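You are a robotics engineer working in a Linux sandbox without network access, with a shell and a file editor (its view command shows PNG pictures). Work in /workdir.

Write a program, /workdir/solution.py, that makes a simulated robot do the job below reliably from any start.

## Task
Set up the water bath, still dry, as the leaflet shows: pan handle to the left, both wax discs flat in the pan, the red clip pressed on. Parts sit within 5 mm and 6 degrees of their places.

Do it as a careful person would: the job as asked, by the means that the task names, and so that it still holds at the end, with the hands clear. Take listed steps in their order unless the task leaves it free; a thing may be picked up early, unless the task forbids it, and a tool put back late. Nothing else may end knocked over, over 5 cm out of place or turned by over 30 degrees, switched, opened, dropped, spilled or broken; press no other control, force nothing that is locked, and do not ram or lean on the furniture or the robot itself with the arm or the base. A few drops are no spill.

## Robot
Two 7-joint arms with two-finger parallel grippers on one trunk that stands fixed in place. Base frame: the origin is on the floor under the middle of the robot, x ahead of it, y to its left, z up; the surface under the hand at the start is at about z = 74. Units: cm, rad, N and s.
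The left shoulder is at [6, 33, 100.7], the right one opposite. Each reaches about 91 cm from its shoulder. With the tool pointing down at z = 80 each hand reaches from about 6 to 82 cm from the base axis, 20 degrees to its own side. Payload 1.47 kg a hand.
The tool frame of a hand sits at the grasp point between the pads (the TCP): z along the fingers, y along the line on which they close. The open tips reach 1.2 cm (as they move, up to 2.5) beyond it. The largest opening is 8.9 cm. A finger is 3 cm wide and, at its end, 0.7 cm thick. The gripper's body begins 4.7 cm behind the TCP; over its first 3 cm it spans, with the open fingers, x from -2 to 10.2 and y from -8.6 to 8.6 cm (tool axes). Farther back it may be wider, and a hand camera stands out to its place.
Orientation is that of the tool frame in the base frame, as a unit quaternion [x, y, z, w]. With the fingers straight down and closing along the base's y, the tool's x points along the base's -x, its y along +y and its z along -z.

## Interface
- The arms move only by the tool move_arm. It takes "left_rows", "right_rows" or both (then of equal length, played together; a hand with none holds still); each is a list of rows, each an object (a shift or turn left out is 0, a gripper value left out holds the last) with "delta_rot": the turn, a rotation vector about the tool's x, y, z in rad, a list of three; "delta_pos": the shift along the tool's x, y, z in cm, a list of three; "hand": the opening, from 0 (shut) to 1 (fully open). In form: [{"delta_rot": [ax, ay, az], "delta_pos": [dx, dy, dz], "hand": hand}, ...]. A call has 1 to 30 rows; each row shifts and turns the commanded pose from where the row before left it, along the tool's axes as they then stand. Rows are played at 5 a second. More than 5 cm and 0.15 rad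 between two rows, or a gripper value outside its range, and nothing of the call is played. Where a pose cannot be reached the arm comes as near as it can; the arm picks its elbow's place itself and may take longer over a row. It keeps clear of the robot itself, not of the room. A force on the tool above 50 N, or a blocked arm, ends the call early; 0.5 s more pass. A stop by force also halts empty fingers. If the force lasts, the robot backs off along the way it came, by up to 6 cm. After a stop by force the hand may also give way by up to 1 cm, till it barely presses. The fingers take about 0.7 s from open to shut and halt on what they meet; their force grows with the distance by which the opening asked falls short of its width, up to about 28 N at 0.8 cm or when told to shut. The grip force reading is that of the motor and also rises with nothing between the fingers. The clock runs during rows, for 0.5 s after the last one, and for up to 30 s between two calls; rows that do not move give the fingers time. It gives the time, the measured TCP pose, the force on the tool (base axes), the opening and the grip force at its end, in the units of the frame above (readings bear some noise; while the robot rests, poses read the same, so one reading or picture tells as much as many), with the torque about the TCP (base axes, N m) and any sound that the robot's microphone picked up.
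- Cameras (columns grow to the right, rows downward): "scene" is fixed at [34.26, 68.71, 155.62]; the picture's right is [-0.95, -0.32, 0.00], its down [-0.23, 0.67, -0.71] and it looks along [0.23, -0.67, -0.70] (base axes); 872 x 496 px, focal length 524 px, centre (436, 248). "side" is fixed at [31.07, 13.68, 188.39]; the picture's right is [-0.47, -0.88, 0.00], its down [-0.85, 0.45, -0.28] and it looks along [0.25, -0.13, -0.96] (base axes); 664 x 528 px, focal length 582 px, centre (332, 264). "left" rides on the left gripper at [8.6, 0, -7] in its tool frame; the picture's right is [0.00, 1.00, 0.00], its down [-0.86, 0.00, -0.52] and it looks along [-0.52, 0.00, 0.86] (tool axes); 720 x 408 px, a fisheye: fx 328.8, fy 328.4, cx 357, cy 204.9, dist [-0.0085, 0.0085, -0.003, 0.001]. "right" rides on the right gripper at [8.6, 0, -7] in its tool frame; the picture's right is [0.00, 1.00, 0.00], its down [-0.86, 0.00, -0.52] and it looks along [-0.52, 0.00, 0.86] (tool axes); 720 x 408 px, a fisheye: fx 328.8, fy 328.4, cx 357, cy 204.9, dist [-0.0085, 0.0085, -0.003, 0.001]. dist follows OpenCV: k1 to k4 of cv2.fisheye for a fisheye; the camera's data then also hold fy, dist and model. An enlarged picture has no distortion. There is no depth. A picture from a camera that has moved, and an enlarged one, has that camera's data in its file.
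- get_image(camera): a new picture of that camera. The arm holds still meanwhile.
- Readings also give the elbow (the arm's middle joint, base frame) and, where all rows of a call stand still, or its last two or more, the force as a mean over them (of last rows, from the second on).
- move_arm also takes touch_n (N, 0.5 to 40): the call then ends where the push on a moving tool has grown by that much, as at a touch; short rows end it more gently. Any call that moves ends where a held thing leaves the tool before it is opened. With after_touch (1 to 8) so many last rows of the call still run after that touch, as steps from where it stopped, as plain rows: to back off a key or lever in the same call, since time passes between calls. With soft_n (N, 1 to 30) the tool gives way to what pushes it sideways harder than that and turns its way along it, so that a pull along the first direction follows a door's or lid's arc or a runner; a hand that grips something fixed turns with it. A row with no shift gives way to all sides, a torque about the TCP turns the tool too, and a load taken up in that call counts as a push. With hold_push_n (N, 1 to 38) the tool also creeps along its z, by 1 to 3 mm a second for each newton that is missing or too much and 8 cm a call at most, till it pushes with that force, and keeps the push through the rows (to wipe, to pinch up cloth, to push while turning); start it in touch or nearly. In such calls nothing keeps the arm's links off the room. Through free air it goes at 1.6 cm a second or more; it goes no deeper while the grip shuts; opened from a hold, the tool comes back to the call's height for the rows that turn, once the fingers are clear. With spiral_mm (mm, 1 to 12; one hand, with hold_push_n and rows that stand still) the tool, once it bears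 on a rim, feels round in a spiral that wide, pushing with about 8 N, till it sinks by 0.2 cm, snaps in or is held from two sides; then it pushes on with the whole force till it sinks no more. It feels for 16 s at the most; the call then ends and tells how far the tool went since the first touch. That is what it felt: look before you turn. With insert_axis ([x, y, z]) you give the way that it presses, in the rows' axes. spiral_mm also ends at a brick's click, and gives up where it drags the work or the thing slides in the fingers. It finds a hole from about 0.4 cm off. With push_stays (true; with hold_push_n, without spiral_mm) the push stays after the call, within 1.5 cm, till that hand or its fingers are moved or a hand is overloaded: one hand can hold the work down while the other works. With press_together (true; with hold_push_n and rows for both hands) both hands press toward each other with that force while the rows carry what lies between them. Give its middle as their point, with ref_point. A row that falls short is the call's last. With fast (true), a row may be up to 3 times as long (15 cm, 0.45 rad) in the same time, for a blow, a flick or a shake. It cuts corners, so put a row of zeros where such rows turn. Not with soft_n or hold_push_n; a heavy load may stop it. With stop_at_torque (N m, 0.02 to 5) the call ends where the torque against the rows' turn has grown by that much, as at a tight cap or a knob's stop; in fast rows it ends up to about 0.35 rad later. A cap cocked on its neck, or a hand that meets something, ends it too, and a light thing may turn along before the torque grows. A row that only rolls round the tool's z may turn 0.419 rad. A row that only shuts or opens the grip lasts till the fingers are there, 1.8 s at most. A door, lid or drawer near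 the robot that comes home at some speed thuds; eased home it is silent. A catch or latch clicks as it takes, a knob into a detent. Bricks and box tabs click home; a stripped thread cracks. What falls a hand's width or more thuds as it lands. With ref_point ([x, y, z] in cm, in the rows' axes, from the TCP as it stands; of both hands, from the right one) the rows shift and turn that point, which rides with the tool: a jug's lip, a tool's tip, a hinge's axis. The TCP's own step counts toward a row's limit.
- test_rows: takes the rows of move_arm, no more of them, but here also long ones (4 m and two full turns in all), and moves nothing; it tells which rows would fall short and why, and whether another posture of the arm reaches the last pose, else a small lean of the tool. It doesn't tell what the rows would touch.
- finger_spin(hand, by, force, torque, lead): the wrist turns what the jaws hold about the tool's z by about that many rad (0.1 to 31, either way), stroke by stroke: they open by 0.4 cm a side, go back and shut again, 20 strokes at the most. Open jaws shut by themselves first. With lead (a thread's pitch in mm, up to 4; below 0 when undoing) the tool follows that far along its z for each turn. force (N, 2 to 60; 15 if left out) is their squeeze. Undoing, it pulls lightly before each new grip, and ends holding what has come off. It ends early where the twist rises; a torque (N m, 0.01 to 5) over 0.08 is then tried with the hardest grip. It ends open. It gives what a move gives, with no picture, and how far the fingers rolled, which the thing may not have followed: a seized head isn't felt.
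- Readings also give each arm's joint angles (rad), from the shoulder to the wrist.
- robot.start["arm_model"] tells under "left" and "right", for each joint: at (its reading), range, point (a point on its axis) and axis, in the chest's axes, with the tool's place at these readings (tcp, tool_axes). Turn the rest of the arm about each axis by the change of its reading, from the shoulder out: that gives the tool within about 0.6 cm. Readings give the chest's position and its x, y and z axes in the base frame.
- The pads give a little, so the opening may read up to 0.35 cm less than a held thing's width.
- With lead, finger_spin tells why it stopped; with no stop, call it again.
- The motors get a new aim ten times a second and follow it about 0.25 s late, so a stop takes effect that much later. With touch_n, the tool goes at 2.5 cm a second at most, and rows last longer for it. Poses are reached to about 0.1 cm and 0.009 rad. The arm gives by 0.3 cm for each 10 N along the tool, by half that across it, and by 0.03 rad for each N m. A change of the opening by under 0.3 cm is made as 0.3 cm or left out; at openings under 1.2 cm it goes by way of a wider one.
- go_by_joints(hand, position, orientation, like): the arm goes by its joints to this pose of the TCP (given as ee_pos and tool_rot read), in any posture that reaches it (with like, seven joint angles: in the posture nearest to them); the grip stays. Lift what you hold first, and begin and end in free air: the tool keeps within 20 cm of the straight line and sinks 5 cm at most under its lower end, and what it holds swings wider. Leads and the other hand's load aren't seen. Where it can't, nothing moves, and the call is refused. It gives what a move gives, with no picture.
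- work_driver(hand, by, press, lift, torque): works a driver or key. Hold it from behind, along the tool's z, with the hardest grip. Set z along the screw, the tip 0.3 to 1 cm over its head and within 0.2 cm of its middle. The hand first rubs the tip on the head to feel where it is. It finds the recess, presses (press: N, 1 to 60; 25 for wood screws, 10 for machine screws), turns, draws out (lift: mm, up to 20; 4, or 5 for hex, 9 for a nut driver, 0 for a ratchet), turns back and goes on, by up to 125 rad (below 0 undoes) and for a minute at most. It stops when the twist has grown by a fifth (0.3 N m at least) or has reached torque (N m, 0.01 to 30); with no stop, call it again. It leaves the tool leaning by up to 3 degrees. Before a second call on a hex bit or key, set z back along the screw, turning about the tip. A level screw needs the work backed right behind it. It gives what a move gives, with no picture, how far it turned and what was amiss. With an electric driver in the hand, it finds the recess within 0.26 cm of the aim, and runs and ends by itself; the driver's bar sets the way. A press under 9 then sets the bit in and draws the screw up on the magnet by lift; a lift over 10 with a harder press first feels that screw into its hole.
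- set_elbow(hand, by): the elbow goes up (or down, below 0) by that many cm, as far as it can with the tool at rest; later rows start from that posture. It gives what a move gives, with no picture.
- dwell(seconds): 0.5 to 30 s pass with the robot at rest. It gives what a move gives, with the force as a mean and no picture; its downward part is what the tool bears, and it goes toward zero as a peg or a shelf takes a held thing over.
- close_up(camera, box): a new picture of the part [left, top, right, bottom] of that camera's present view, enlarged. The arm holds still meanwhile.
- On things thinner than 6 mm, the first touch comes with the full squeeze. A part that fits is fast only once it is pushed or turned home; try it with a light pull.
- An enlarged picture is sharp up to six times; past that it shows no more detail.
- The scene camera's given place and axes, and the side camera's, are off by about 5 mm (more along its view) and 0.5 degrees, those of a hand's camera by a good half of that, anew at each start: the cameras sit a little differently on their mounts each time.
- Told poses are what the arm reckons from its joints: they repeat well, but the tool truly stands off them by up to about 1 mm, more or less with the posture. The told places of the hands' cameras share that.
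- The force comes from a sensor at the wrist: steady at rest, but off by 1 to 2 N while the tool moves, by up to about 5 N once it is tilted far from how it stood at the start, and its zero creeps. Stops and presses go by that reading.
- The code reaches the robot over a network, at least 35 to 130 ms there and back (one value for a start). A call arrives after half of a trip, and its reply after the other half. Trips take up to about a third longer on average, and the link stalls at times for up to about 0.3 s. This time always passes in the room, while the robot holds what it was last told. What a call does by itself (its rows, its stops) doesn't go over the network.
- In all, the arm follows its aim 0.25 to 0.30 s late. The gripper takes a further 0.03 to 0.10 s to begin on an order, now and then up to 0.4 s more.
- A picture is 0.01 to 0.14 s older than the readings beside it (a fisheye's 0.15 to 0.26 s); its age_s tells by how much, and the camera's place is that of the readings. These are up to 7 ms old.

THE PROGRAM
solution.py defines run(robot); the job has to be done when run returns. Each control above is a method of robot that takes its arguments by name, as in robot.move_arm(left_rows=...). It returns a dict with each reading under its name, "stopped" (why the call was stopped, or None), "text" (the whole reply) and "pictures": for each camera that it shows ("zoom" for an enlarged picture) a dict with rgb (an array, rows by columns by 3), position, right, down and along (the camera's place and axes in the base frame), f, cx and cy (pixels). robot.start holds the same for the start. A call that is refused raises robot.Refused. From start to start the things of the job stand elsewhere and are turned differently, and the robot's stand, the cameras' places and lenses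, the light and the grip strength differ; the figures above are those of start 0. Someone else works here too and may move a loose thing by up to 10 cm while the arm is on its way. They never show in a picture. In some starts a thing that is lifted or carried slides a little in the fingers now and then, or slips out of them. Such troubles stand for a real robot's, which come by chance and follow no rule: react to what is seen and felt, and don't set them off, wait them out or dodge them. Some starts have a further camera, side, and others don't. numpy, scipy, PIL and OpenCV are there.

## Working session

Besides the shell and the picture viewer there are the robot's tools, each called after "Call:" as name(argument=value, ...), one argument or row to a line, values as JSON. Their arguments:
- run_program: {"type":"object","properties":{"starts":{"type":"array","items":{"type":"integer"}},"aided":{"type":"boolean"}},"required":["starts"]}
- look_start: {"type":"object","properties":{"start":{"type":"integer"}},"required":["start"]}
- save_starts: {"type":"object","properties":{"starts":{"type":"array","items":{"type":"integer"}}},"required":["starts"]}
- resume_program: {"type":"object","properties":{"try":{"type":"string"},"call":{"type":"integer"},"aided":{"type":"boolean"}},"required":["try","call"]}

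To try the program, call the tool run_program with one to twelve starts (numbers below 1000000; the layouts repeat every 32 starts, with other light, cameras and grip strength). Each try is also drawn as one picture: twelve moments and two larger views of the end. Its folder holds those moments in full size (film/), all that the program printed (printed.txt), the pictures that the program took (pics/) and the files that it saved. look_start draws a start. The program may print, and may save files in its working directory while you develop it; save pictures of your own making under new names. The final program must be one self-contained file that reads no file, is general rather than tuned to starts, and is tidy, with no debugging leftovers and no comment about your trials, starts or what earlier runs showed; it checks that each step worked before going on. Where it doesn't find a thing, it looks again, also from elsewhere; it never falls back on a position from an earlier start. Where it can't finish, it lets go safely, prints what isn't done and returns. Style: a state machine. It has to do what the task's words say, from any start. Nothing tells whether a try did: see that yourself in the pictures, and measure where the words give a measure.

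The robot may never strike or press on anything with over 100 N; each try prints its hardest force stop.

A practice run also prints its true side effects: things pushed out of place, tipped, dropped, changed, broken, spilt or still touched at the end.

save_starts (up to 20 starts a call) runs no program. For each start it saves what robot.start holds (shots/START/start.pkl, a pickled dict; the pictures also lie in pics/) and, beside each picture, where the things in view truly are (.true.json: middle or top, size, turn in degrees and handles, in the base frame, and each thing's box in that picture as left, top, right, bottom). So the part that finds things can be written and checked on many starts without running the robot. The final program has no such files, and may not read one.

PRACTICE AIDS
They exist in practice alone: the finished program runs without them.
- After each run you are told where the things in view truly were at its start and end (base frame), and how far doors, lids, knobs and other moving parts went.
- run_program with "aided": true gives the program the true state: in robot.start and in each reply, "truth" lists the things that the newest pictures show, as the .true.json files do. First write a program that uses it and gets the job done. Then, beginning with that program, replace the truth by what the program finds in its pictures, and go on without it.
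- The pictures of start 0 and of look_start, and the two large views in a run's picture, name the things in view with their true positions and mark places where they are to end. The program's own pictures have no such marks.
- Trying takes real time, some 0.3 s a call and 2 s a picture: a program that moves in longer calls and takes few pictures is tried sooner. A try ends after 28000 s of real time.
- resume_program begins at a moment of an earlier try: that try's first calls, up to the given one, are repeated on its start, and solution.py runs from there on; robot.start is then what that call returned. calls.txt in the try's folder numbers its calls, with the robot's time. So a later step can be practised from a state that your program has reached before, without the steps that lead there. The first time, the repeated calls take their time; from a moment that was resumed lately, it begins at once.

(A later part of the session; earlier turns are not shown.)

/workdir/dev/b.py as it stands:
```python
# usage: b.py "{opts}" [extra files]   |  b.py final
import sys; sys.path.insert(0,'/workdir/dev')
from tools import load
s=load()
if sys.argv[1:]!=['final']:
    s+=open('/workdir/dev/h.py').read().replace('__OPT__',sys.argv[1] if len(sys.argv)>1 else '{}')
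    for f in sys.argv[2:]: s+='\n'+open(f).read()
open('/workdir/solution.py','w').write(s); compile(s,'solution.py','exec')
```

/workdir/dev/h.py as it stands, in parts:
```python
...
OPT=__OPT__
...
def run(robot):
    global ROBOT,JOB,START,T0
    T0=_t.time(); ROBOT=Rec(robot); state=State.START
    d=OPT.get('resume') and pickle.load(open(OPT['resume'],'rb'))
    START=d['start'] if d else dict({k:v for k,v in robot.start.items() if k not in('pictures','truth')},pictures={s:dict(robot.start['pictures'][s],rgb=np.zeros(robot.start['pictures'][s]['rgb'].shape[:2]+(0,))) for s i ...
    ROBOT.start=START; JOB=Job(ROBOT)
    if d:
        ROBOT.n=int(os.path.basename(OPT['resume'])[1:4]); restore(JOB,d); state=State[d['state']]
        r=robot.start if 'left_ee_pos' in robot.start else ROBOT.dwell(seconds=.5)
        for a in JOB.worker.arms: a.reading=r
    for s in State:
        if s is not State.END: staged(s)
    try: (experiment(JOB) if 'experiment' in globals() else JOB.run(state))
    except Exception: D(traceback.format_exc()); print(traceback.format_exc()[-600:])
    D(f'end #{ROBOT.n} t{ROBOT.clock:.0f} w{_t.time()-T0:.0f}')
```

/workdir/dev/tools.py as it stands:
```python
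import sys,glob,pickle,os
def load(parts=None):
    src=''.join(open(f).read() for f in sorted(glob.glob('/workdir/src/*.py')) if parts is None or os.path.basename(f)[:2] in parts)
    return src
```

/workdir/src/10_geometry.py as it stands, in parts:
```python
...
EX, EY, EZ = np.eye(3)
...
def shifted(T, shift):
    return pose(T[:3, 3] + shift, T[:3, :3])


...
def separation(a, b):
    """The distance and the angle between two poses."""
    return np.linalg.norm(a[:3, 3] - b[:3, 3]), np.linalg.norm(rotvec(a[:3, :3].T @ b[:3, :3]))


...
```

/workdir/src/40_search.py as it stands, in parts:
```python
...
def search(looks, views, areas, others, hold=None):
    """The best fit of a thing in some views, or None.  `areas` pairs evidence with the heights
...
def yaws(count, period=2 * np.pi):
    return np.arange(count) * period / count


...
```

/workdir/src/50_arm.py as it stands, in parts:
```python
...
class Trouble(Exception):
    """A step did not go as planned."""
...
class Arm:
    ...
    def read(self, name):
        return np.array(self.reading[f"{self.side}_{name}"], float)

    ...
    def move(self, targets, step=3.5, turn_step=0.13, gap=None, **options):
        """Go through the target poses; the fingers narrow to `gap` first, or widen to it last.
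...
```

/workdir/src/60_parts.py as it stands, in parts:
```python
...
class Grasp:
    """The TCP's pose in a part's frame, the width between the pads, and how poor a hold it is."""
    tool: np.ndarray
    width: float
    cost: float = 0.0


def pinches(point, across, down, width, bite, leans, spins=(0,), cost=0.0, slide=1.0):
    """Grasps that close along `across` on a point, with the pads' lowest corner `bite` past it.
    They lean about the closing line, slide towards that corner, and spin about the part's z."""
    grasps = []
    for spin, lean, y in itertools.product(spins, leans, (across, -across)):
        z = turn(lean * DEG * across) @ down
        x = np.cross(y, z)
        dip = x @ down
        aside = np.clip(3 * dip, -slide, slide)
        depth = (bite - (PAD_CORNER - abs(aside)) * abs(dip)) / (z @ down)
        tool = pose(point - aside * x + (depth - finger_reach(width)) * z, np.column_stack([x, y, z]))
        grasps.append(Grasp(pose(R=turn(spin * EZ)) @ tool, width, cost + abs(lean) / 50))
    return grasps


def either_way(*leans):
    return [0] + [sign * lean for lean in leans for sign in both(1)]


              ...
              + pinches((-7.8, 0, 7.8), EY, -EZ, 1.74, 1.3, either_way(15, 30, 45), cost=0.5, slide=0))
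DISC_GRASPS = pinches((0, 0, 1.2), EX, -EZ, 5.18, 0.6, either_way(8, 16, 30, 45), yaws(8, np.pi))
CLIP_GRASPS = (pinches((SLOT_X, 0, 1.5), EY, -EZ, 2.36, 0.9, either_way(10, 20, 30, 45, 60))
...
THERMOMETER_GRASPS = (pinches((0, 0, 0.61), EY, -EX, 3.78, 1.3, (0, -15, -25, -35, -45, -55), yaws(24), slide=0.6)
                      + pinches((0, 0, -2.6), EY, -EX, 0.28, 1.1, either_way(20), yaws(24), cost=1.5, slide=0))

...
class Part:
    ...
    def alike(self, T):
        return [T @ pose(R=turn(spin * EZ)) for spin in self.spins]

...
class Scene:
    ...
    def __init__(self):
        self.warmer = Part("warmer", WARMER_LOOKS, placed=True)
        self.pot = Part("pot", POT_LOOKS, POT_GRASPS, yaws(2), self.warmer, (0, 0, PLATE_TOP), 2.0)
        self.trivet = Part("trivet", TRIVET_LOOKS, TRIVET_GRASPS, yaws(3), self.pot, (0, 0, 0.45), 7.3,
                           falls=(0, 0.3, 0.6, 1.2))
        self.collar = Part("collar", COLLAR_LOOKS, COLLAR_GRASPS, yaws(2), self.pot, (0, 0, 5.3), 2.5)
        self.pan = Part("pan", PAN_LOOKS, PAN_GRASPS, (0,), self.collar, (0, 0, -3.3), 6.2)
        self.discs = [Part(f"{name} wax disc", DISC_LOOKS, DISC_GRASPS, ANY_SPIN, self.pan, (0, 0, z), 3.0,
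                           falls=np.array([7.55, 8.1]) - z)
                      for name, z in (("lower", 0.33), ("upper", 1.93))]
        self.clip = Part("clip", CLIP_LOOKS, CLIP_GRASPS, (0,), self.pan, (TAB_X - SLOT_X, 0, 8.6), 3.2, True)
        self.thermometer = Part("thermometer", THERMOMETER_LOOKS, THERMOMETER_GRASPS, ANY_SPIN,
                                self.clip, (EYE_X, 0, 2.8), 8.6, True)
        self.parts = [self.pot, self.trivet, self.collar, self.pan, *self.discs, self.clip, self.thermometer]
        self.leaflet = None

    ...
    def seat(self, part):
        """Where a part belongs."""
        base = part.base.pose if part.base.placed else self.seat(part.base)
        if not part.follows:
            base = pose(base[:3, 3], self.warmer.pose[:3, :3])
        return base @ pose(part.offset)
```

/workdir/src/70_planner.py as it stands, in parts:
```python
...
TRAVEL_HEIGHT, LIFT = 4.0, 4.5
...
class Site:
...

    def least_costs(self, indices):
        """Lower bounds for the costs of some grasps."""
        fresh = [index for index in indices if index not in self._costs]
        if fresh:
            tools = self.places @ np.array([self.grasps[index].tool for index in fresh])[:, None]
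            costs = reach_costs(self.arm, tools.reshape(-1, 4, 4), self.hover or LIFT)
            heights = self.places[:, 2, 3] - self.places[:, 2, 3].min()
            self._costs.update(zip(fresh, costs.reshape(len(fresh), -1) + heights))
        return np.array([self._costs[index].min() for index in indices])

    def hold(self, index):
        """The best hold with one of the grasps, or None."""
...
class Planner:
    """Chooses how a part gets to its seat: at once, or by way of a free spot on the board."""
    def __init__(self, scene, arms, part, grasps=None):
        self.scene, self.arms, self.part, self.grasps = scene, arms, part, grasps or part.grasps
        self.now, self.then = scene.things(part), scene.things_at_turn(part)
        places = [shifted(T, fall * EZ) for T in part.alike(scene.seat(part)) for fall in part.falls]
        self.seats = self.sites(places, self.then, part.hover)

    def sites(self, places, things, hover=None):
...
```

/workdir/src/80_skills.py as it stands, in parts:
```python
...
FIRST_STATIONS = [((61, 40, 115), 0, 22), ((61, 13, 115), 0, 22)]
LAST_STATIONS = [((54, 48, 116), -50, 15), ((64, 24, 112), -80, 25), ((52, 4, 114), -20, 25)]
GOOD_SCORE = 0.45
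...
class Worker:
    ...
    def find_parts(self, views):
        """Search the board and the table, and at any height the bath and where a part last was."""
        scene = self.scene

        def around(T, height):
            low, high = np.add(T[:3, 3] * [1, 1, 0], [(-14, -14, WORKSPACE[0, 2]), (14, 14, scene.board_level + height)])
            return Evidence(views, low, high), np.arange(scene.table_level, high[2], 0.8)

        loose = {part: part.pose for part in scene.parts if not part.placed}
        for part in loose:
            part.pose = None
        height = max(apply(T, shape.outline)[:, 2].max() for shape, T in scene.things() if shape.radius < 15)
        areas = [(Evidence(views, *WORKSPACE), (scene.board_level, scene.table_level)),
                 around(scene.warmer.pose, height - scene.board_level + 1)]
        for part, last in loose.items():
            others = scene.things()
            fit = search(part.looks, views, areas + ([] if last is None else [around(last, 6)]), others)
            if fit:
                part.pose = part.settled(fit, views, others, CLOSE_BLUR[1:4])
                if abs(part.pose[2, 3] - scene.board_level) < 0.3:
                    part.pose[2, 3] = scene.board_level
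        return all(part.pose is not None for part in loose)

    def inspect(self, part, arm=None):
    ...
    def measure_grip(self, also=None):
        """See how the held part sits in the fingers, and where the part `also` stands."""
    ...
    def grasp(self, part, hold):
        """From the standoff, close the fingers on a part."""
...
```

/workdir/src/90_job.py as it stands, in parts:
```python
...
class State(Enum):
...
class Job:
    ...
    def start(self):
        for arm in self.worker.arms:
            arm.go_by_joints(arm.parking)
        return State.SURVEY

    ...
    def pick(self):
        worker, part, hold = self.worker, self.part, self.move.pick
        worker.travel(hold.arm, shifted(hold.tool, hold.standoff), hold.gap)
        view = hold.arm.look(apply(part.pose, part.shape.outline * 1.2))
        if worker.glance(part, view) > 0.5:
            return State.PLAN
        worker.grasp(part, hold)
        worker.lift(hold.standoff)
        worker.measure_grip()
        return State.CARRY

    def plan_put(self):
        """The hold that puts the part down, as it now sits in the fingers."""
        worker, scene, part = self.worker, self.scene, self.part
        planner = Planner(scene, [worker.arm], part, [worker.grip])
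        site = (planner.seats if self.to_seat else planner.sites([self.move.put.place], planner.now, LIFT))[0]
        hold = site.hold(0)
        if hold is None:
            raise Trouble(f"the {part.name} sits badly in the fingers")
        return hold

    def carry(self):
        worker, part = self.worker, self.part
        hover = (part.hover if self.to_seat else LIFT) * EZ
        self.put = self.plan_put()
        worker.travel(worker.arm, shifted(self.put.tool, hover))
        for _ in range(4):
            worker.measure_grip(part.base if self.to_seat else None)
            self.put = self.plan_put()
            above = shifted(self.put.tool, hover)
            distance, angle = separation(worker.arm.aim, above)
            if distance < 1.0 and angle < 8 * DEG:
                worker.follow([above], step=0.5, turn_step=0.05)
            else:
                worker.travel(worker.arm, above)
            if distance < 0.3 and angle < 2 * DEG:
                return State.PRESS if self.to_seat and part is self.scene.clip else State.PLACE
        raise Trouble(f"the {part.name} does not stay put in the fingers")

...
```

```bash
cd /workdir; cut -c1-200 runs/015_start0/dev.txt
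```

```text
#84 t0 w0 cpu0 RECOVER trivet
#86 t145 w2 cpu0 SURVEY trivet
  leaf True cal [(np.True_, array([ 0.3 , -0.19, -0.07, -0.02,  0.09,  0.19])), (np.True_, array([ 0.18, -0.11, -0.35,  0.13, -0.08, -0.14]))] []
#106 t172 w25 cpu10 CHOOSE trivet
#106 t172 w28 cpu13 PLAN trivet
  #113 inspect trivet [0.66] [0.69 0.62] 605 d [ 0.   -0.02  0.09  0.26  0.08  0.06] at [63.07 -4.69 85.52] tilt 37.4 hd 16.2
  plan True r w7.58 g8.9 c0.6 sl37 at[62.85 -6.3  86.65] cam81 -> r w7.58 g8.3 c0.3 sl0 at[63.1  -7.64 83.7 ] cam90
#113 t195 w43 cpu16 PICK trivet
  #116 glance trivet [0.69] [0.69] 286 d [-0.02 -0.03 -0.   -0.   -0.   -0.03] at [63.05 -4.72 85.52] tilt 37.4 hd 16.1
  #123 measure_grip trivet [0.73] [0.73] 275 d [ 0.06 -0.01 -0.1  -0.32 -0.02 -0.18] at [ 62.27 -10.22  92.61] tilt 37.5 hd 16.4
#123 t215 w58 cpu16 CARRY trivet
  #126 glance pot [0.8] [0.8] 108 d [-0.09 -0.26 -0.    0.    0.    0.33] at [63.01 -7.3  81.06] tilt 0.5 hd -90.3
  #126 measure_grip trivet [0.73] [0.73] 275 d [-0.   -0.    0.   -0.04  0.01  0.02] at [63.09 -7.19 88.89] tilt 0.3 hd 30.0
#127 t219 w63 cpu16 PLACE trivet
   #129 move_arm stop: stopped in row 10 (right hand): touch [] [ 0.  -0.2  0.2]
#131 t229 w71 cpu16 CHECK trivet
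  #137 inspect trivet [0.81, 0.81] [0.82 0.79] 578 d [-0.03 -0.    0.04 -0.09  0.21 -0.11] at [63.02 -7.38 81.55] tilt 0.2 hd 29.8
  err [0.08 0.   0.04] [0.09 0.03]
#137 t237 w77 cpu17 CHOOSE trivet
#137 t237 w77 cpu17 PLAN collar
  #143 inspect collar [0.83, 0.82] [0.84 0.82] 559 d [-0.02 -0.01  0.05  0.    0.    0.07] at [ 71.07 -41.24  75.32] tilt 0.2 hd 102.8
  plan True r w3.49 g5.1 c0.0 sl0 at[ 69.78 -35.53  77.96] cam13 -> r w3.49 g4.2 c0.0 sl0 at[63.03 -1.45 89.01] cam-0
#143 t246 w84 cpu18 PICK collar
  #146 glance collar [0.74] [0.74] 230 d [-0.06 -0.01 -0.    0.   -0.   -0.02] at [ 71.02 -41.24  75.32] tilt 0.0 hd 102.7
  #153 measure_grip collar [0.84] [0.84] 204 d [-0.05 -0.05 -0.01 -0.19 -0.08 -0.2 ] at [ 70.95 -41.3   79.79] tilt 0.3 hd 102.6
#153 t260 w96 cpu18 CARRY collar
  #156 glance pot [0.77] [0.77] 87 d [ 0.03  0.09  0.   -0.    0.   -0.16] at [63.04 -7.21 81.06] tilt 0.5 hd -90.5
  #156 measure_grip collar [0.87] [0.87] 205 d [-0.02  0.02 -0.02  0.09 -0.07 -0.24] at [62.99 -7.27 88.89] tilt 0.3 hd 89.8
#157 t266 w102 cpu18 PLACE collar
   #159 move_arm stop: stopped in row 10 (right hand): touch [] [ 0.3 -0.3  0.3]
#161 t272 w109 cpu18 CHECK collar
  #169 inspect collar [0.83, 0.83] [0.85 0.8 ] 539 d [ 0.05 -0.05  0.04  0.14  0.16  0.1 ] at [63.05 -7.19 86.41] tilt 0.1 hd 89.9
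  err [-0.02  0.01  0.04] [0.05 0.1 ]
#169 t284 w116 cpu18 CHOOSE collar
#169 t284 w116 cpu18 PLAN pan
  #175 inspect pan [0.73, 0.72] [0.73 0.73] 879 d [-0.04 -0.01  0.04  0.   -0.   -0.08] at [ 54.06 -45.06  75.31] tilt 0.2 hd -82.9
  plan True r w0.65 g2.2 c0.0 sl0 at[ 51.5  -48.35  83.54] cam-38 -> r w0.65 g1.4 c0.1 sl0 at[ 60.09 -10.13  91.34] cam-45
#175 t296 w124 cpu20 PICK pan
  #178 glance pan [0.72] [0.72] 420 d [-0.01  0.03 -0.    0.    0.   -0.1 ] at [ 54.05 -45.02  75.31] tilt 0.0 hd -83.0
  #185 measure_grip pan [0.67] [0.67] 350 d [ 0.05  0.01 -0.06  4.3   0.04  0.04] at [ 53.52 -45.64  82.51] tilt 4.5 hd -82.8
#185 t312 w138 cpu20 CARRY pan
  #188 glance collar [0.84] [0.84] 130 d [-0.03  0.   -0.    0.    0.   -0.08] at [63.02 -7.19 86.41] tilt 0.0 hd 89.8
  #188 measure_grip pan [0.68] [0.68] 345 d [-0.02 -0.01  0.04  0.4  -0.08  0.02] at [62.95 -7.4  89.34] tilt 0.6 hd -90.1
#189 t318 w145 cpu20 PLACE pan
   #191 move_arm stop: stopped in row 10 (right hand): touch [] [ 0.1 -0.1  0.6]
#193 t328 w156 cpu20 CHECK pan
  #200 inspect pan [0.67, 0.67] [0.68 0.67] 859 d [ 0.05 -0.07  0.02 -0.22 -0.21  0.11] at [63.03 -7.29 83.12] tilt 0.0 hd -90.0
  err [0.1  0.01 0.02] [0.11 0.17]
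#200 t341 w165 cpu21 CHOOSE pan
#200 t341 w165 cpu21 PLAN lower wax disc
  #208 inspect lower wax disc [0.86, 0.84] [0.87 0.85] 130 d [ 0.03 -0.01  0.08 -0.    0.   -0.  ] at [62.18 10.38 75.35] tilt 1.2 hd -0.1
  plan True l w5.18 g6.8 c0.0 sl16 at[61.96 10.15 78.44] cam45 -> l w5.18 g5.9 c0.1 sl16 at[63.12 -7.6  93.77] cam105
#208 t357 w176 cpu23 PICK lower wax disc
  #211 glance lower wax disc [0.82] [0.82] 64 d [-0.03 -0.02 -0.   -0.    0.   -0.  ] at [62.15 10.36 75.35] tilt 0.0 hd -0.1
  #218 measure_grip lower wax disc [0.72] [0.72] 55 d [ 0.19  0.08 -0.18  1.47 -3.86 -0.42] at [63.61 11.79 82.48] tilt 4.4 hd -0.2
#218 t374 w190 cpu23 CARRY lower wax disc
  #223 glance pan [0.62] [0.62] 366 d [ 0.06 -0.02  0.    0.   -0.   -0.4 ] at [63.1  -7.31 83.12] tilt 0.0 hd -90.4
  #223 measure_grip lower wax disc [0.69] [0.69] 55 d [-0.3  -0.07  0.32 -1.55  9.39  0.29] at [63.15 -7.3  93.92] tilt 9.5 hd 149.5
  #229 glance pan [0.64] [0.64] 301 d [-0.06 -0.05  0.   -0.   -0.    0.28] at [63.04 -7.36 83.12] tilt 0.0 hd -90.2
  #229 measure_grip lower wax disc [0.75] [0.75] 55 d [-0.02  0.    0.03 -0.05  0.25  0.01] at [63.05 -7.45 94.01] tilt 0.1 hd 59.7
#230 t409 w224 cpu24 PLACE lower wax disc
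#234 t416 w229 cpu24 CHECK lower wax disc
  #240 inspect lower wax disc [0.95, 0.95] [0.96 0.94] 115 d [ 0.16 -0.22  0.09 -0.05 -0.11  0.  ] at [63.15 -7.7  83.54] tilt 0.1 hd 59.7
  err [0.33 0.11 0.09] [0.36 0.  ]
#240 t424 w235 cpu24 CHOOSE lower wax disc
#240 t424 w235 cpu24 PLAN lower wax disc
  #247 inspect lower wax disc [0.9, 0.9] [0.89 0.92] 123 d [-0.01 -0.03 -0.09  0.   -0.   -0.  ] at [63.14 -7.73 83.45] tilt 0.0 hd 59.7
  !! Trouble('the lower wax disc cannot be grasped where it lies') [(array([ 0.67,  0.54, -0.19,  1.28, -0.22,  1.33,  1.61]), array([62.93, -7.32, 98.82]))]
#247 t443 w251 cpu29 RECOVER lower wax disc
#248 t448 w254 cpu29 SURVEY lower wax disc
  leaf True cal [(np.True_, array([ 0.3 , -0.19, -0.07, -0.02,  0.09,  0.19])), (np.True_, array([ 0.18, -0.11, -0.35,  0.13, -0.08, -0.14]))] []
#268 t480 w278 cpu35 CHOOSE lower wax disc
#268 t480 w280 cpu37 PLAN upper wax disc
  #275 inspect upper wax disc [0.92, 0.92] [0.9  0.94] 122 d [-0.02 -0.    0.13 -0.   -0.    0.  ] at [63.13 -7.72 83.51] tilt 0.0 hd 1.9
#275 t500 w295 cpu41 CHOOSE upper wax disc
#275 t500 w296 cpu42 PLAN lower wax disc
  #283 inspect lower wax disc [0.85, 0.83] [0.87 0.84] 127 d [ 0.03 -0.03  0.08  0.    0.    0.  ] at [49.17 10.47 75.35] tilt 1.1 hd 86.1
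  plan True r w5.18 g6.8 c0.0 sl0 at[49.17 10.47 78.15] cam176 -> r w5.18 g5.9 c0.1 sl0 at[63.04 -7.36 93.47] cam45
#283 t522 w310 cpu44 PICK lower wax disc
  #290 glance lower wax disc [0.84] [0.84] 62 d [ 0.   -0.01 -0.   -0.   -0.   -0.  ] at [49.18 10.45 75.35] tilt 0.0 hd 86.1
  #297 measure_grip lower wax disc [0.84] [0.84] 56 d [-0.06 -0.    0.24 -0.04  2.8   0.  ] at [49.19 10.33 79.95] tilt 2.7 hd 86.1
#297 t552 w331 cpu44 CARRY lower wax disc
  #300 glance pan [0.69] [0.69] 267 d [ 0.01  0.01 -0.    0.    0.    0.17] at [63.05 -7.35 83.12] tilt 0.0 hd -90.0
  #300 measure_grip lower wax disc [0.79] [0.79] 56 d [ 0.01 -0.   -0.01 -0.07 -0.25 -0.  ] at [63.04 -7.48 93.54] tilt 0.1 hd 14.9
  #303 glance pan [0.71] [0.71] 275 d [-0.    0.01 -0.    0.    0.   -0.05] at [63.04 -7.34 83.12] tilt 0.0 hd -90.0
  #303 measure_grip lower wax disc [0.79] [0.79] 56 d [ 0.03 -0.   -0.04  0.11 -0.24  0.  ] at [63.14 -7.47 93.43] tilt 0.5 hd 29.7
  #306 glance pan [0.72] [0.72] 293 d [ 0.02  0.01  0.    0.    0.   -0.06] at [63.06 -7.33 83.12] tilt 0.0 hd -90.1
  #306 measure_grip lower wax disc [0.78] [0.78] 56 d [ 0.01  0.   -0.02  0.02 -0.08  0.  ] at [63.09 -7.48 93.48] tilt 0.3 hd 59.7
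#307 t566 w346 cpu45 PLACE lower wax disc
#311 t573 w353 cpu45 CHECK lower wax disc
  #317 inspect lower wax disc [0.87, 0.87] [0.9  0.84] 117 d [-0.06 -0.01  1.62 -0.18 -0.21 -0.  ] at [63.05 -7.41 85.08] tilt 0.6 hd 59.7
  err [ 0.08 -0.02  1.62] [1.63 0.  ]
#317 t582 w358 cpu46 CHOOSE lower wax disc
#317 t582 w358 cpu46 PLAN lower wax disc
  #323 inspect lower wax disc [0.88, 0.88] [0.89 0.87] 122 d [-0.02 -0.01 -0.    0.    0.   -0.  ] at [63.03 -7.42 85.07] tilt 0.0 hd 59.7
  !! Trouble('the lower wax disc cannot be grasped where it lies') [(array([ 0.79,  0.56, -0.37,  1.25, -0.13,  1.35,  1.55]), array([ 62.83,  -7.03, 100.35]))]
#323 t592 w367 cpu49 RECOVER lower wax disc
#324 t596 w369 cpu49 SURVEY lower wax disc
  leaf True cal [(np.True_, array([ 0.3 , -0.19, -0.07, -0.02,  0.09,  0.19])), (np.True_, array([ 0.18, -0.11, -0.35,  0.13, -0.08, -0.14]))] ['upper wax disc']
#364 t664 w425 cpu68 CHOOSE lower wax disc
#364 t664 w426 cpu68 PLAN lower wax disc
  #372 inspect lower wax disc [0.74, 0.86] [0.87 0.85] 121 d [-0.1   0.34  0.53 15.89  2.77 -0.18] at [63.03 -7.41 85.05] tilt 0.0 hd 92.5
  !! Trouble('the lower wax disc cannot be grasped where it lies') [(array([ 0.84,  0.57, -0.45,  1.26, -0.08,  1.34,  1.52]), array([62.87, -7.15, 99.77]))]
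#372 t690 w442 cpu71 RECOVER lower wax disc
#373 t694 w444 cpu71 SURVEY lower wax disc
  leaf True cal [(np.True_, array([ 0.3 , -0.19, -0.07, -0.02,  0.09,  0.19])), (np.True_, array([ 0.18, -0.11, -0.35,  0.13, -0.08, -0.14]))] ['upper wax disc']
#413 t763 w503 cpu89 CHOOSE lower wax disc
#413 t763 w503 cpu90 PLAN lower wax disc
  #421 inspect lower wax disc [0.86, 0.87] [0.87 0.87] 120 d [-0.11  0.38  0.6  17.15  3.11 -0.04] at [63.04 -7.41 85.08] tilt 0.0 hd 97.6
  !! Trouble('the lower wax disc cannot be grasped where it lies') [(array([ 0.84,  0.57, -0.45,  1.25, -0.08,  1.34,  1.53]), array([62.89, -7.18, 99.72]))]
#421 t790 w521 cpu93 RECOVER lower wax disc
#422 t794 w523 cpu93 SURVEY lower wax disc
  leaf True cal [(np.True_, array([ 0.3 , -0.19, -0.07, -0.02,  0.09,  0.19])), (np.True_, array([ 0.18, -0.11, -0.35,  0.13, -0.08, -0.14]))] ['upper wax disc']
#462 t863 w582 cpu111 CHOOSE lower wax disc
#462 t863 w582 cpu111 PLAN lower wax disc
  #470 inspect lower wax disc [0.87, 0.87] [0.87 0.87] 121 d [-0.04  0.19  0.32 11.44  1.2   0.01] at [63.04 -7.39 85.05] tilt 0.0 hd 177.2
  !! Trouble('the lower wax disc cannot be grasped where it lies') [(array([ 0.84,  0.58, -0.45,  1.24, -0.07,  1.35,  1.52]), array([62.84, -7.05, 99.98]))]
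#470 t889 w600 cpu114 RECOVER lower wax disc
#471 t893 w602 cpu114 SURVEY lower wax disc
  leaf True cal [(np.True_, array([ 0.3 , -0.19, -0.07, -0.02,  0.09,  0.19])), (np.True_, array([ 0.18, -0.11, -0.35,  0.13, -0.08, -0.14]))] ['upper wax disc']
#511 t959 w659 cpu132 CHOOSE lower wax disc
#511 t959 w660 cpu133 PLAN lower wax disc
  #519 inspect lower wax disc [0.75, 0.87] [0.88 0.86] 121 d [-0.07  0.32  0.54 15.8   1.97 -0.12] at [63.03 -7.4  85.07] tilt 0.0 hd 90.2
  !! Trouble('the lower wax disc cannot be grasped where it lies') [(array([ 0.83,  0.57, -0.43,  1.26, -0.09,  1.34,  1.53]), array([62.86, -7.13, 99.78]))]
#519 t986 w677 cpu136 RECOVER lower wax disc
#520 t990 w678 cpu136 SURVEY lower wax disc
  leaf True cal [(np.True_, array([ 0.3 , -0.19, -0.07, -0.02,  0.09,  0.19])), (np.True_, array([ 0.18, -0.11, -0.35,  0.13, -0.08, -0.14]))] ['upper wax disc']
#560 t1058 w735 cpu152 CHOOSE lower wax disc
#560 t1058 w735 cpu153 PLAN lower wax disc
  #568 inspect lower wax disc [0.89, 0.89] [0.89 0.89] 121 d [ 0.07  0.09  0.21  6.47 -6.91 -0.01] at [63.04 -7.4  85.04] tilt 0.0 hd -3.4
  !! Trouble('the lower wax disc cannot be grasped where it lies') [(array([ 0.84,  0.57, -0.44,  1.25, -0.08,  1.35,  1.53]), array([ 62.84,  -7.02, 100.09]))]
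#568 t1084 w753 cpu156 RECOVER lower wax disc
#569 t1088 w754 cpu156 SURVEY lower wax disc
  leaf True cal [(np.True_, array([ 0.3 , -0.19, -0.07, -0.02,  0.09,  0.19])), (np.True_, array([ 0.18, -0.11, -0.35,  0.13, -0.08, -0.14]))] ['upper wax disc']
#609 t1159 w816 cpu174 CHOOSE lower wax disc
#609 t1159 w816 cpu174 PLAN lower wax disc
  #617 inspect lower wax disc [0.75, 0.87] [0.88 0.87] 121 d [-0.1   0.36  0.52 16.95  2.95 -0.17] at [63.03 -7.4  85.04] tilt 0.0 hd 178.3
  !! Trouble('the lower wax disc cannot be grasped where it lies') [(array([ 0.84,  0.57, -0.45,  1.25, -0.08,  1.34,  1.53]), array([62.88, -7.16, 99.76]))]
#617 t1188 w835 cpu177 RECOVER lower wax disc
#618 t1191 w837 cpu177 SURVEY lower wax disc
  leaf True cal [(np.True_, array([ 0.3 , -0.19, -0.07, -0.02,  0.09,  0.19])), (np.True_, array([ 0.18, -0.11, -0.35,  0.13, -0.08, -0.14]))] ['upper wax disc']
#658 t1259 w894 cpu194 CHOOSE lower wax disc
#658 t1259 w894 cpu194 PLAN lower wax disc
  #666 inspect lower wax disc [0.87, 0.87] [0.87 0.87] 122 d [-0.06  0.28  0.47 14.35  1.88  0.  ] at [63.04 -7.39 85.08] tilt 0.1 hd 94.3
  !! Trouble('the lower wax disc cannot be grasped where it lies') [(array([ 0.84,  0.57, -0.45,  1.25, -0.07,  1.34,  1.52]), array([62.86, -7.1 , 99.86]))]
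#666 t1285 w910 cpu197 RECOVER lower wax disc
#667 t1288 w911 cpu197 SURVEY lower wax disc
  leaf True cal [(np.True_, array([ 0.3 , -0.19, -0.07, -0.02,  0.09,  0.19])), (np.True_, array([ 0.18, -0.11, -0.35,  0.13, -0.08, -0.14]))] ['upper wax disc']
#707 t1357 w968 cpu214 CHOOSE lower wax disc
#707 t1357 w969 cpu214 PLAN lower wax disc
  #715 inspect lower wax disc [0.87, 0.88] [0.88 0.87] 121 d [-0.09  0.35  0.5  16.7   1.63 -0.04] at [63.03 -7.41 85.02] tilt 0.0 hd 87.6
  !! Trouble('the lower wax disc cannot be grasped where it lies') [(array([ 0.83,  0.57, -0.42,  1.26, -0.09,  1.34,  1.53]), array([62.88, -7.16, 99.76]))]
#715 t1383 w987 cpu218 RECOVER lower wax disc
#716 t1387 w989 cpu218 SURVEY lower wax disc
  leaf True cal [(np.True_, array([ 0.3 , -0.19, -0.07, -0.02,  0.09,  0.19])), (np.True_, array([ 0.18, -0.11, -0.35,  0.13, -0.08, -0.14]))] ['upper wax disc']
#756 t1457 w1051 cpu236 CHOOSE lower wax disc
#756 t1457 w1052 cpu237 PLAN lower wax disc
  #764 inspect lower wax disc [0.86, 0.86] [0.86 0.85] 121 d [-0.09  0.35  0.48 16.37  2.5  -0.04] at [63.03 -7.4  85.01] tilt 0.0 hd 92.7
  !! Trouble('the lower wax disc cannot be grasped where it lies') [(array([ 0.84,  0.56, -0.45,  1.26, -0.08,  1.33,  1.53]), array([62.87, -7.15, 99.77]))]
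#764 t1485 w1069 cpu240 RECOVER lower wax disc
#765 t1489 w1071 cpu240 SURVEY lower wax disc
  leaf True cal [(np.True_, array([ 0.3 , -0.19, -0.07, -0.02,  0.09,  0.19])), (np.True_, array([ 0.18, -0.11, -0.35,  0.13, -0.08, -0.14]))] ['upper wax disc']
#805 t1560 w1129 cpu259 CHOOSE lower wax disc
#805 t1560 w1130 cpu259 PLAN lower wax disc
  #813 inspect lower wax disc [0.85, 0.87] [0.87 0.86] 121 d [-0.09  0.34  0.54 16.37  2.17 -0.18] at [63.03 -7.39 85.02] tilt 0.0 hd 85.3
  !! Trouble('the lower wax disc cannot be grasped where it lies') [(array([ 0.84,  0.56, -0.45,  1.27, -0.08,  1.33,  1.52]), array([62.87, -7.14, 99.72]))]
#813 t1588 w1149 cpu263 RECOVER lower wax disc
#814 t1593 w1151 cpu263 SURVEY lower wax disc
  leaf True cal [(np.True_, array([ 0.3 , -0.19, -0.07, -0.02,  0.09,  0.19])), (np.True_, array([ 0.18, -0.11, -0.35,  0.13, -0.08, -0.14]))] ['upper wax disc']
#854 t1661 w1215 cpu283 CHOOSE lower wax disc
#854 t1661 w1216 cpu284 PLAN lower wax disc
  #862 inspect lower wax disc [0.75, 0.86] [0.87 0.86] 121 d [-0.09  0.37  0.55 16.63  3.44 -0.18] at [63.04 -7.4  85.07] tilt 0.0 hd 176.1
  !! Trouble('the lower wax disc cannot be grasped where it lies') [(array([ 0.84,  0.57, -0.45,  1.26, -0.08,  1.33,  1.52]), array([62.87, -7.16, 99.76]))]
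#862 t1692 w1237 cpu288 RECOVER lower wax disc
#863 t1696 w1239 cpu288 SURVEY lower wax disc
  !! Trouble('the left arm fell short') [(array([ 0.34, -0.11,  0.23,  1.8 , -0.07,  1.02,  0.26]), array([ 51.78,   4.12, 114.76]))]
end #901 t1766 w1291
```

```bash
cd /workdir; python3 - <<'EOF'
p='src/80_skills.py'; s=open(p).read()
s=s.replace("((52, 4, 114), -20, 25)","((57, 9, 114), -20, 30)")
s=s.replace('''        return all(part.pose is not None for part in loose)
''','''        lower, upper = scene.discs
        if not lower.placed and upper.pose is not None and (
                lower.pose is None or separation(upper.pose, scene.seat(lower))[0] < 2):
            lower.pose, upper.pose = upper.pose, lower.pose
        return all(part.pose is not None for part in loose)
''')
open(p,'w').write(s)
p='src/70_planner.py'; s=open(p).read()
s=s.replace('''        places = [shifted(T, fall * EZ) for T in part.alike(scene.seat(part)) for fall in part.falls]
        self.seats = self.sites(places, self.then, part.hover)
''','''        self.seats = self.seat_sites(part.alike(scene.seat(part)))

    def seat_sites(self, seats):
        return self.sites([shifted(T, fall * EZ) for T in seats for fall in self.part.falls],
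                          self.then, self.part.hover)
''')
open(p,'w').write(s)
p='src/90_job.py'; s=open(p).read()
a=s.index('    def plan_put'); b=s.index('    def carry')
s=s[:a]+'''    def plan_put(self):
        """The hold that puts the part down as it now sits in the fingers, at best as planned."""
        worker, scene, part = self.worker, self.scene, self.part
        planner = Planner(scene, [worker.arm], part, [worker.grip])
        if self.to_seat:
            planned = min(part.alike(scene.seat(part)), key=lambda T: separation(T, self.put.place)[1])
            sites = planner.seat_sites([planned]) + planner.seats
        else:
            sites = planner.sites([self.put.place], planner.now, LIFT)
        for site in sites:
            if site.hold(0):
                return site.hold(0)
        raise Trouble(f"the {part.name} sits badly in the fingers")

'''+s[b:]
s=s.replace('''        worker.measure_grip()
        return State.CARRY''','''        worker.measure_grip()
        self.put = self.move.put
        return State.CARRY''')
open(p,'w').write(s)
import pickle,numpy as np
d=pickle.load(open('runs/015_start0/s317_CHOOSE.pkl','rb'))
P=d['parts']; up=P[5][0]; lo=up.copy(); lo[:3,3]=(63.14,-7.72,83.48)
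P[5]=(lo,True); P[6]=(up,True); pickle.dump(d,open('tmp/s317_CHOOSE.pkl','wb'))
EOF
python3 dev/b.py "{'views':1,'resume':'/workdir/tmp/s317_CHOOSE.pkl'}"
```

```text
(no output)
```

Call:
resume_program(
  try="015_start0",
  call=317,
)

```text
start 0: the program ran to its end; ended at 1776 s after 619 calls; force stops 0; side effects: none; picture: runs/016_start0/film.png
truly, at the start (base frame, cm): enamel pot middle [67.9, 28.0, 78.3], turned 167.0 degrees; trivet middle [50.5, 28.6, 76.1], turned 93.0 degrees; steam collar middle [71.1, -41.2, 76.7], turned -77.0 degrees; melting pan middle [53.5, -40.2, 80.4], turned -83.0 degrees; wax disc middle [49.2, 10.5, 76.1], turned -114.0 degrees; wax disc middle [62.2, 10.4, 76.1], turned 8.0 degrees; dial thermometer middle [54.1, -20.8, 77.2], turned 48.0 degrees; thermometer clip middle [62.6, -22.7, 76.4], turned -18.0 degrees; wax warmer middle [62.4, -7.0, 78.2], turned -90.0 degrees; yellow work board middle [62.0, -7.0, 76.9], turned -90.0 degrees
truly, at the end (base frame, cm): enamel pot middle [63.1, -7.1, 84.1], turned -91.0 degrees; trivet middle [60.9, 40.8, 74.8], turned 179.0 degrees; steam collar middle [63.0, -7.3, 87.8], turned -91.0 degrees; melting pan middle [62.9, -2.6, 86.6], turned -89.0 degrees; wax disc middle [62.5, -6.6, 84.3], turned -130.0 degrees; wax disc middle [63.2, -7.2, 82.7], turned 73.0 degrees; dial thermometer middle [54.3, -20.5, 77.2], turned 48.0 degrees; thermometer clip middle [49.2, 6.5, 76.5], turned -91.0 degrees; wax warmer middle [62.4, -7.0, 78.2], turned -90.0 degrees; yellow work board middle [62.0, -7.0, 76.9], turned -90.0 degrees; water bath leaflet middle [92.2, 2.8, 87.3], turned -98.0 degrees
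carry: the pan is not where it was
carry: the pan is not where it was
carry: the pan is not where it was
carry: the pan is not where it was
carry: the pan is not where it was
carry: the pan is not where it was
carry: the pan is not where it was
carry: the pan is not where it was
carry: the pan is not where it was
carry: the pan is not where it was
carry: the pan is not where it was
recover: the right arm stopped: stopped in row 12 (right hand): the held thing left the tool; the commanded pose is now the measured one
plan: the clip cannot be grasped where it lies
plan: the clip cannot be grasped where it lies
plan: the clip cannot be grasped where it lies
plan: the clip cannot be grasped where it lies
```

```bash
cd /workdir; cut -c1-200 runs/016_start0/dev.txt | head -40
```

```text
#317 t0 w0 cpu1 CHOOSE lower wax disc
#317 t0 w0 cpu1 PLAN clip
  #323 inspect clip [0.82, 0.82] [0.86 0.79] 391 d [-0.06 -0.    0.02 -0.    0.   -0.16] at [ 62.49 -22.71  75.29] tilt 0.1 hd -17.9
  plan True r w3.28 g4.1 c1.3 sl10 at[ 62.42 -22.92  78.61] cam-108 -> r w3.28 g4.0 c1.4 sl10 at[ 62.83 -11.    95.04] cam180
#323 t593 w8 cpu2 PICK clip
  #327 glance clip [0.81] [0.81] 216 d [ 0.02 -0.    0.   -0.   -0.   -0.15] at [ 62.52 -22.71  75.29] tilt 0.0 hd -18.1
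  #334 measure_grip clip [0.82] [0.82] 164 d [ 0.11 -0.06  0.09 -1.05 -0.47 -0.8 ] at [ 62.68 -21.91  79.57] tilt 1.2 hd -18.5
#334 t608 w20 cpu2 CARRY clip
  #339 glance pan [0.29] [0.29] 326 d [0. 0. 0. 0. 0. 0.] at [63.06 -7.33 83.12] tilt 0.0 hd -90.1
  #339 measure_grip clip [0.87] [0.87] 165 d [ 0.01  0.02 -0.03  0.45  0.76 -0.09] at [ 62.9  -10.99  94.66] tilt 0.7 hd -90.2
  !! Lost('the pan is not where it was') [(array([ 0.09,  0.69,  0.43,  1.06, -0.17,  1.59, -2.69]), array([ 62.71, -11.06,  98.17]))]
#339 t623 w36 cpu2 RECOVER clip
   #344 move_arm stop: stopped in row 19 (right hand): touch [] [-0.1  0.1  0.8]
#346 t638 w52 cpu3 SURVEY clip
  leaf True cal [(np.True_, array([ 0.3 , -0.19, -0.07, -0.02,  0.09,  0.19])), (np.True_, array([ 0.18, -0.11, -0.35,  0.13, -0.08, -0.14]))] []
#366 t670 w77 cpu8 CHOOSE clip
#366 t670 w77 cpu8 PLAN clip
  #373 inspect clip [0.86, 0.86] [0.83 0.88] 473 d [ 0.04 -0.05  0.08 -0.    0.   -0.67] at [50.17  8.96 75.35] tilt 0.1 hd -135.1
  plan True r w2.36 g4.0 c0.0 sl0 at[49.49  8.28 78.4 ] cam45 -> r w2.36 g3.1 c0.0 sl0 at[ 63.05 -11.97  94.78] cam90
#373 t691 w90 cpu9 PICK clip
  #377 glance clip [0.85] [0.85] 206 d [-0.01 -0.01 -0.    0.   -0.    0.54] at [50.16  8.95 75.35] tilt 0.0 hd -134.5
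  #384 measure_grip clip [0.84] [0.84] 155 d [ 0.05  0.   -0.03 -0.07  0.09 -0.5 ] at [50.06  8.84 79.73] tilt 0.2 hd -134.8
#384 t711 w106 cpu10 CARRY clip
  #387 glance pan [0.22] [0.22] 306 d [0. 0. 0. 0. 0. 0.] at [63.06 -7.33 83.12] tilt 0.0 hd -90.1
  #387 measure_grip clip [0.79] [0.79] 155 d [ 0.01 -0.01  0.   -0.07  0.02  0.09] at [ 63.12 -10.98  94.84] tilt 0.2 hd -89.9
  !! Lost('the pan is not where it was') [(array([ 0.09,  0.51,  0.37,  1.35, -0.18,  1.31, -1.12]), array([ 63.06, -11.92,  98.  ]))]
#387 t716 w114 cpu10 RECOVER clip
   #393 move_arm stop: stopped in row 20 (right hand): touch [] [ 0.2 -0.2  1. ]
#395 t734 w132 cpu10 SURVEY clip
  leaf True cal [(np.True_, array([ 0.3 , -0.19, -0.07, -0.02,  0.09,  0.19])), (np.True_, array([ 0.18, -0.11, -0.35,  0.13, -0.08, -0.14]))] []
#415 t768 w157 cpu15 CHOOSE clip
#415 t768 w157 cpu16 PLAN clip
  #422 inspect clip [0.82, 0.82] [0.8  0.84] 453 d [ 0.02 -0.03  0.09 -0.   -0.   -0.29] at [50.06  8.94 75.36] tilt 0.0 hd -89.8
  plan True r w2.36 g4.0 c0.0 sl0 at[50.06  7.98 78.42] cam90 -> r w2.36 g3.1 c0.0 sl0 at[ 63.05 -11.97  94.78] cam90
#422 t788 w170 cpu16 PICK clip
  #426 glance clip [0.84] [0.84] 205 d [ 0.02  0.   -0.    0.   -0.   -0.06] at [50.08  8.94 75.36] tilt 0.0 hd -89.9
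  #433 measure_grip clip [0.81] [0.81] 156 d [ 0.06 -0.   -0.05 -0.01  0.04 -0.31] at [49.91  8.9  79.71] tilt 0.2 hd -90.0
#433 t810 w186 cpu17 CARRY clip
  #436 glance pan [0.22] [0.22] 316 d [0. 0. 0. 0. 0. 0.] at [63.06 -7.33 83.12] tilt 0.0 hd -90.1
  #436 measure_grip clip [0.79] [0.79] 156 d [ 0.02  0.   -0.01 -0.02  0.   -0.13] at [ 62.93 -11.02  94.84] tilt 0.1 hd -90.1
```

```bash
cd /workdir; python3 - <<'EOF'
p='src/60_parts.py'; s=open(p).read()
s=s.replace('''    """The TCP's pose in a part's frame, the width between the pads, and how poor a hold it is."""
    tool: np.ndarray
    width: float
    cost: float = 0.0
''','''    """The TCP's pose in a part's frame, the width between the pads, how poor a hold it is, and
    whether it serves to seat the part or only to move it about."""
    tool: np.ndarray
    width: float
    cost: float = 0.0
    seats: bool = True
''')
s=s.replace("cost=0.0, slide=1.0):","cost=0.0, slide=1.0, seats=True):").replace("width, cost + abs(lean) / 50))","width, cost + abs(lean) / 50, seats))")
s=s.replace('''DISC_GRASPS = pinches((0, 0, 1.2), EX, -EZ, 5.18, 0.6, either_way(8, 16, 30, 45), yaws(8, np.pi))''','''DISC_GRASPS = (pinches((0, 0, 1.1), EX, -EZ, 5.18, 0.7, either_way(4, 8), yaws(8, np.pi), slide=0)
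               + pinches((0, 0, 1.1), EX, -EZ, 5.18, 0.8, either_way(16, 30, 45)[1:], yaws(8, np.pi), seats=False))''')
s=s.replace("either_way(20), yaws(24), cost=1.5, slide=0))","either_way(20), yaws(24), 1.5, 0, seats=False))")
s=s.replace("falls=np.array([7.55, 8.1]) - z","falls=np.array([7.7, 8.2]) - z")
open(p,'w').write(s)
p='src/70_planner.py'; s=open(p).read()
s=s.replace('''        self.seats = self.seat_sites(part.alike(scene.seat(part)))

    def seat_sites(self, seats):
        return self.sites([shifted(T, fall * EZ) for T in seats for fall in self.part.falls],
                          self.then, self.part.hover)
''','''        self.seats = self.seat_sites(part.alike(scene.seat(part)))

    def seat_sites(self, seats):
        sites = self.sites([shifted(T, fall * EZ) for T in seats for fall in self.part.falls],
                           self.then, self.part.hover)
        for site in sites:
            site.bar([index for index, grasp in enumerate(self.grasps) if not grasp.seats])
        return sites
''')
s=s.replace('''    def least_costs(self, indices):''','''    def bar(self, indices):
        self._costs.update((index, np.array([np.inf])) for index in indices)

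    def least_costs(self, indices):''')
open(p,'w').write(s)
p='dev/h.py'; s=open(p).read()
s=s.replace("    for s in State:\n","    globals().update(OPT.get('set',{}))\n    for s in State:\n")
open(p,'w').write(s)
EOF
cat > dev/s.py <<'EOF'
# short digest of dev.txt:  s.py RUN [RUN..]
import sys,glob,re
for pat in sys.argv[1:]:
  for f in sorted(glob.glob(f'/workdir/runs/{pat}*/dev.txt'),key=lambda f:int(re.search(r'start(\d+)',f)[1])):
    out=[]; name=''
    for l in open(f):
        l=l.rstrip()
        if l.startswith('#'):
            w=l.split(); name=' '.join(w[5:])[:5].strip()
            if w[4] in('RECOVER','FINISH'): out.append(f'{w[0]}{w[4][:3]}')
        elif l.startswith('  err'):
            v=re.findall(r'\[([^\]]*)\]',l)[1].split(); out.append(f'{name}:{float(v[0]):.2f}/{float(v[1]):.1f}')
        elif l.startswith('  plan False'): out.append(f'via({name})')
        elif l.startswith('  !!'): out.append('!!'+l[5:].split(' [(')[0][:110])
        elif l.startswith('  leaf'):
            if 'leaf False' in l or 'False_' in l or not l.endswith('[]'): out.append('SURVEY?'+l[:13]+l[l.rindex('['):])
        elif l.startswith('  *'): out.append(l[3:])
        elif l.startswith('end'): out.append(l)
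        elif 'Traceback' in l: out.append('CRASH')
    print(f.split('/')[-2],' '.join(out))
EOF
python3 dev/b.py "{'views':1,'until':('PRESS','clip'),'set':{'MOST_TROUBLES':4,'PLACE_DISTANCE':.45}}"
```

```text
(no output)
```

Call:
run_program(
  starts=[2,5],
)

```text
start 2: the program ran to its end; ended at 662 s after 341 calls; force stops 0; side effects: none; picture: runs/017_start2/film.png
truly, at the start (base frame, cm): enamel pot middle [73.2, 41.7, 78.3], turned 170.0 degrees; trivet middle [54.0, 41.3, 76.1], turned -140.0 degrees; steam collar middle [77.2, -25.5, 76.7], turned -151.0 degrees; melting pan middle [55.0, -22.5, 80.4], turned 7.0 degrees; wax disc middle [51.3, 9.8, 76.1], turned -71.0 degrees; wax disc middle [59.9, 22.9, 76.1], turned 3.0 degrees; dial thermometer middle [74.5, 27.0, 77.2], turned 53.0 degrees; thermometer clip middle [65.2, -5.2, 76.4], turned 17.0 degrees; wax warmer middle [67.4, 8.0, 78.2], turned -90.0 degrees; yellow work board middle [67.0, 8.0, 76.9], turned -90.0 degrees
truly, at the end (base frame, cm): enamel pot middle [68.0, 8.0, 84.1], turned 90.0 degrees; trivet middle [67.8, 6.6, 82.3], turned -90.0 degrees; steam collar middle [68.0, 8.0, 87.8], turned -90.0 degrees; melting pan middle [67.9, 13.1, 88.2], turned -89.0 degrees; wax disc middle [51.3, 9.8, 76.1], turned -71.0 degrees; wax disc middle [68.8, 8.1, 84.3], turned -79.0 degrees; dial thermometer middle [77.5, 24.8, 79.7], turned 30.0 degrees; thermometer clip middle [65.2, -5.2, 76.4], turned 17.0 degrees; wax warmer middle [67.4, 8.0, 78.2], turned -90.0 degrees; yellow work board middle [67.0, 8.0, 76.9], turned -90.0 degrees; water bath leaflet middle [98.5, 17.3, 87.3], turned -81.0 degrees
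carry: the thermometer sits badly in the fingers
carry: the lower wax disc sits badly in the fingers
the lower wax disc sits 0.85 cm and 0.0 degrees off
plan: the lower wax disc cannot be grasped where it lies

start 5: the program ran to its end; ended at 706 s after 383 calls; force stops 0; side effects: thermo clip is still touched; picture: runs/017_start5/film.png
truly, at the start (base frame, cm): enamel pot middle [74.2, 39.9, 78.3], turned 16.0 degrees; trivet middle [46.6, 29.1, 76.1], turned -133.0 degrees; steam collar middle [69.0, -30.9, 76.7], turned -111.0 degrees; melting pan middle [52.5, -22.2, 80.4], turned -90.0 degrees; wax disc middle [51.3, 15.3, 76.1], turned -179.0 degrees; wax disc middle [72.2, 16.8, 76.1], turned -158.0 degrees; dial thermometer middle [63.5, 16.6, 77.2], turned 155.0 degrees; thermometer clip middle [54.8, -9.2, 76.4], turned -159.0 degrees; wax warmer middle [62.4, 3.0, 78.2], turned -90.0 degrees
truly, at the end (base frame, cm): enamel pot middle [63.1, 3.0, 84.1], turned 90.0 degrees; trivet middle [64.3, 3.5, 82.3], turned 30.0 degrees; steam collar middle [63.0, 3.0, 87.8], turned -90.0 degrees; melting pan middle [62.8, 7.7, 88.2], turned -89.0 degrees; wax disc middle [63.2, 3.1, 84.3], turned -53.0 degrees; wax disc middle [62.8, 2.8, 85.9], turned 40.0 degrees; dial thermometer middle [63.2, 16.7, 77.2], turned 155.0 degrees; thermometer clip middle [63.1, -0.9, 96.0], turned -89.0 degrees; wax warmer middle [62.4, 3.0, 78.2], turned -90.0 degrees; yellow work board middle [62.0, 3.0, 76.9], turned -90.0 degrees; water bath leaflet middle [92.9, 2.6, 87.3], turned -84.0 degrees
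carry: the lower wax disc does not stay put in the fingers
carry: the upper wax disc does not stay put in the fingers
```

```bash
cd /workdir; python3 dev/s.py 017
```

```text
017_start2 via(therm) !!Trouble('the thermometer sits badly in the fingers') #54REC SURVEY?  leaf True c['thermometer'] pot:0.05/0.2 trive:0.18/0.2 colla:0.15/0.4 pan:0.40/0.5 !!Trouble('the lower wax disc sits badly in the fingers') #250REC SURVEY?  leaf True c['thermometer'] lower:0.85/0.0 !!Trouble('the lower wax disc cannot be grasped where it lies') end #341 t662 w560
017_start5 pot:0.14/0.3 trive:0.18/0.0 colla:0.04/0.1 pan:0.19/1.0 !!Trouble('the lower wax disc does not stay put in the fingers') #201REC lower:0.30/0.0 !!Trouble('the upper wax disc does not stay put in the fingers') #297REC upper:0.16/0.0 end #383 t706 w568
```

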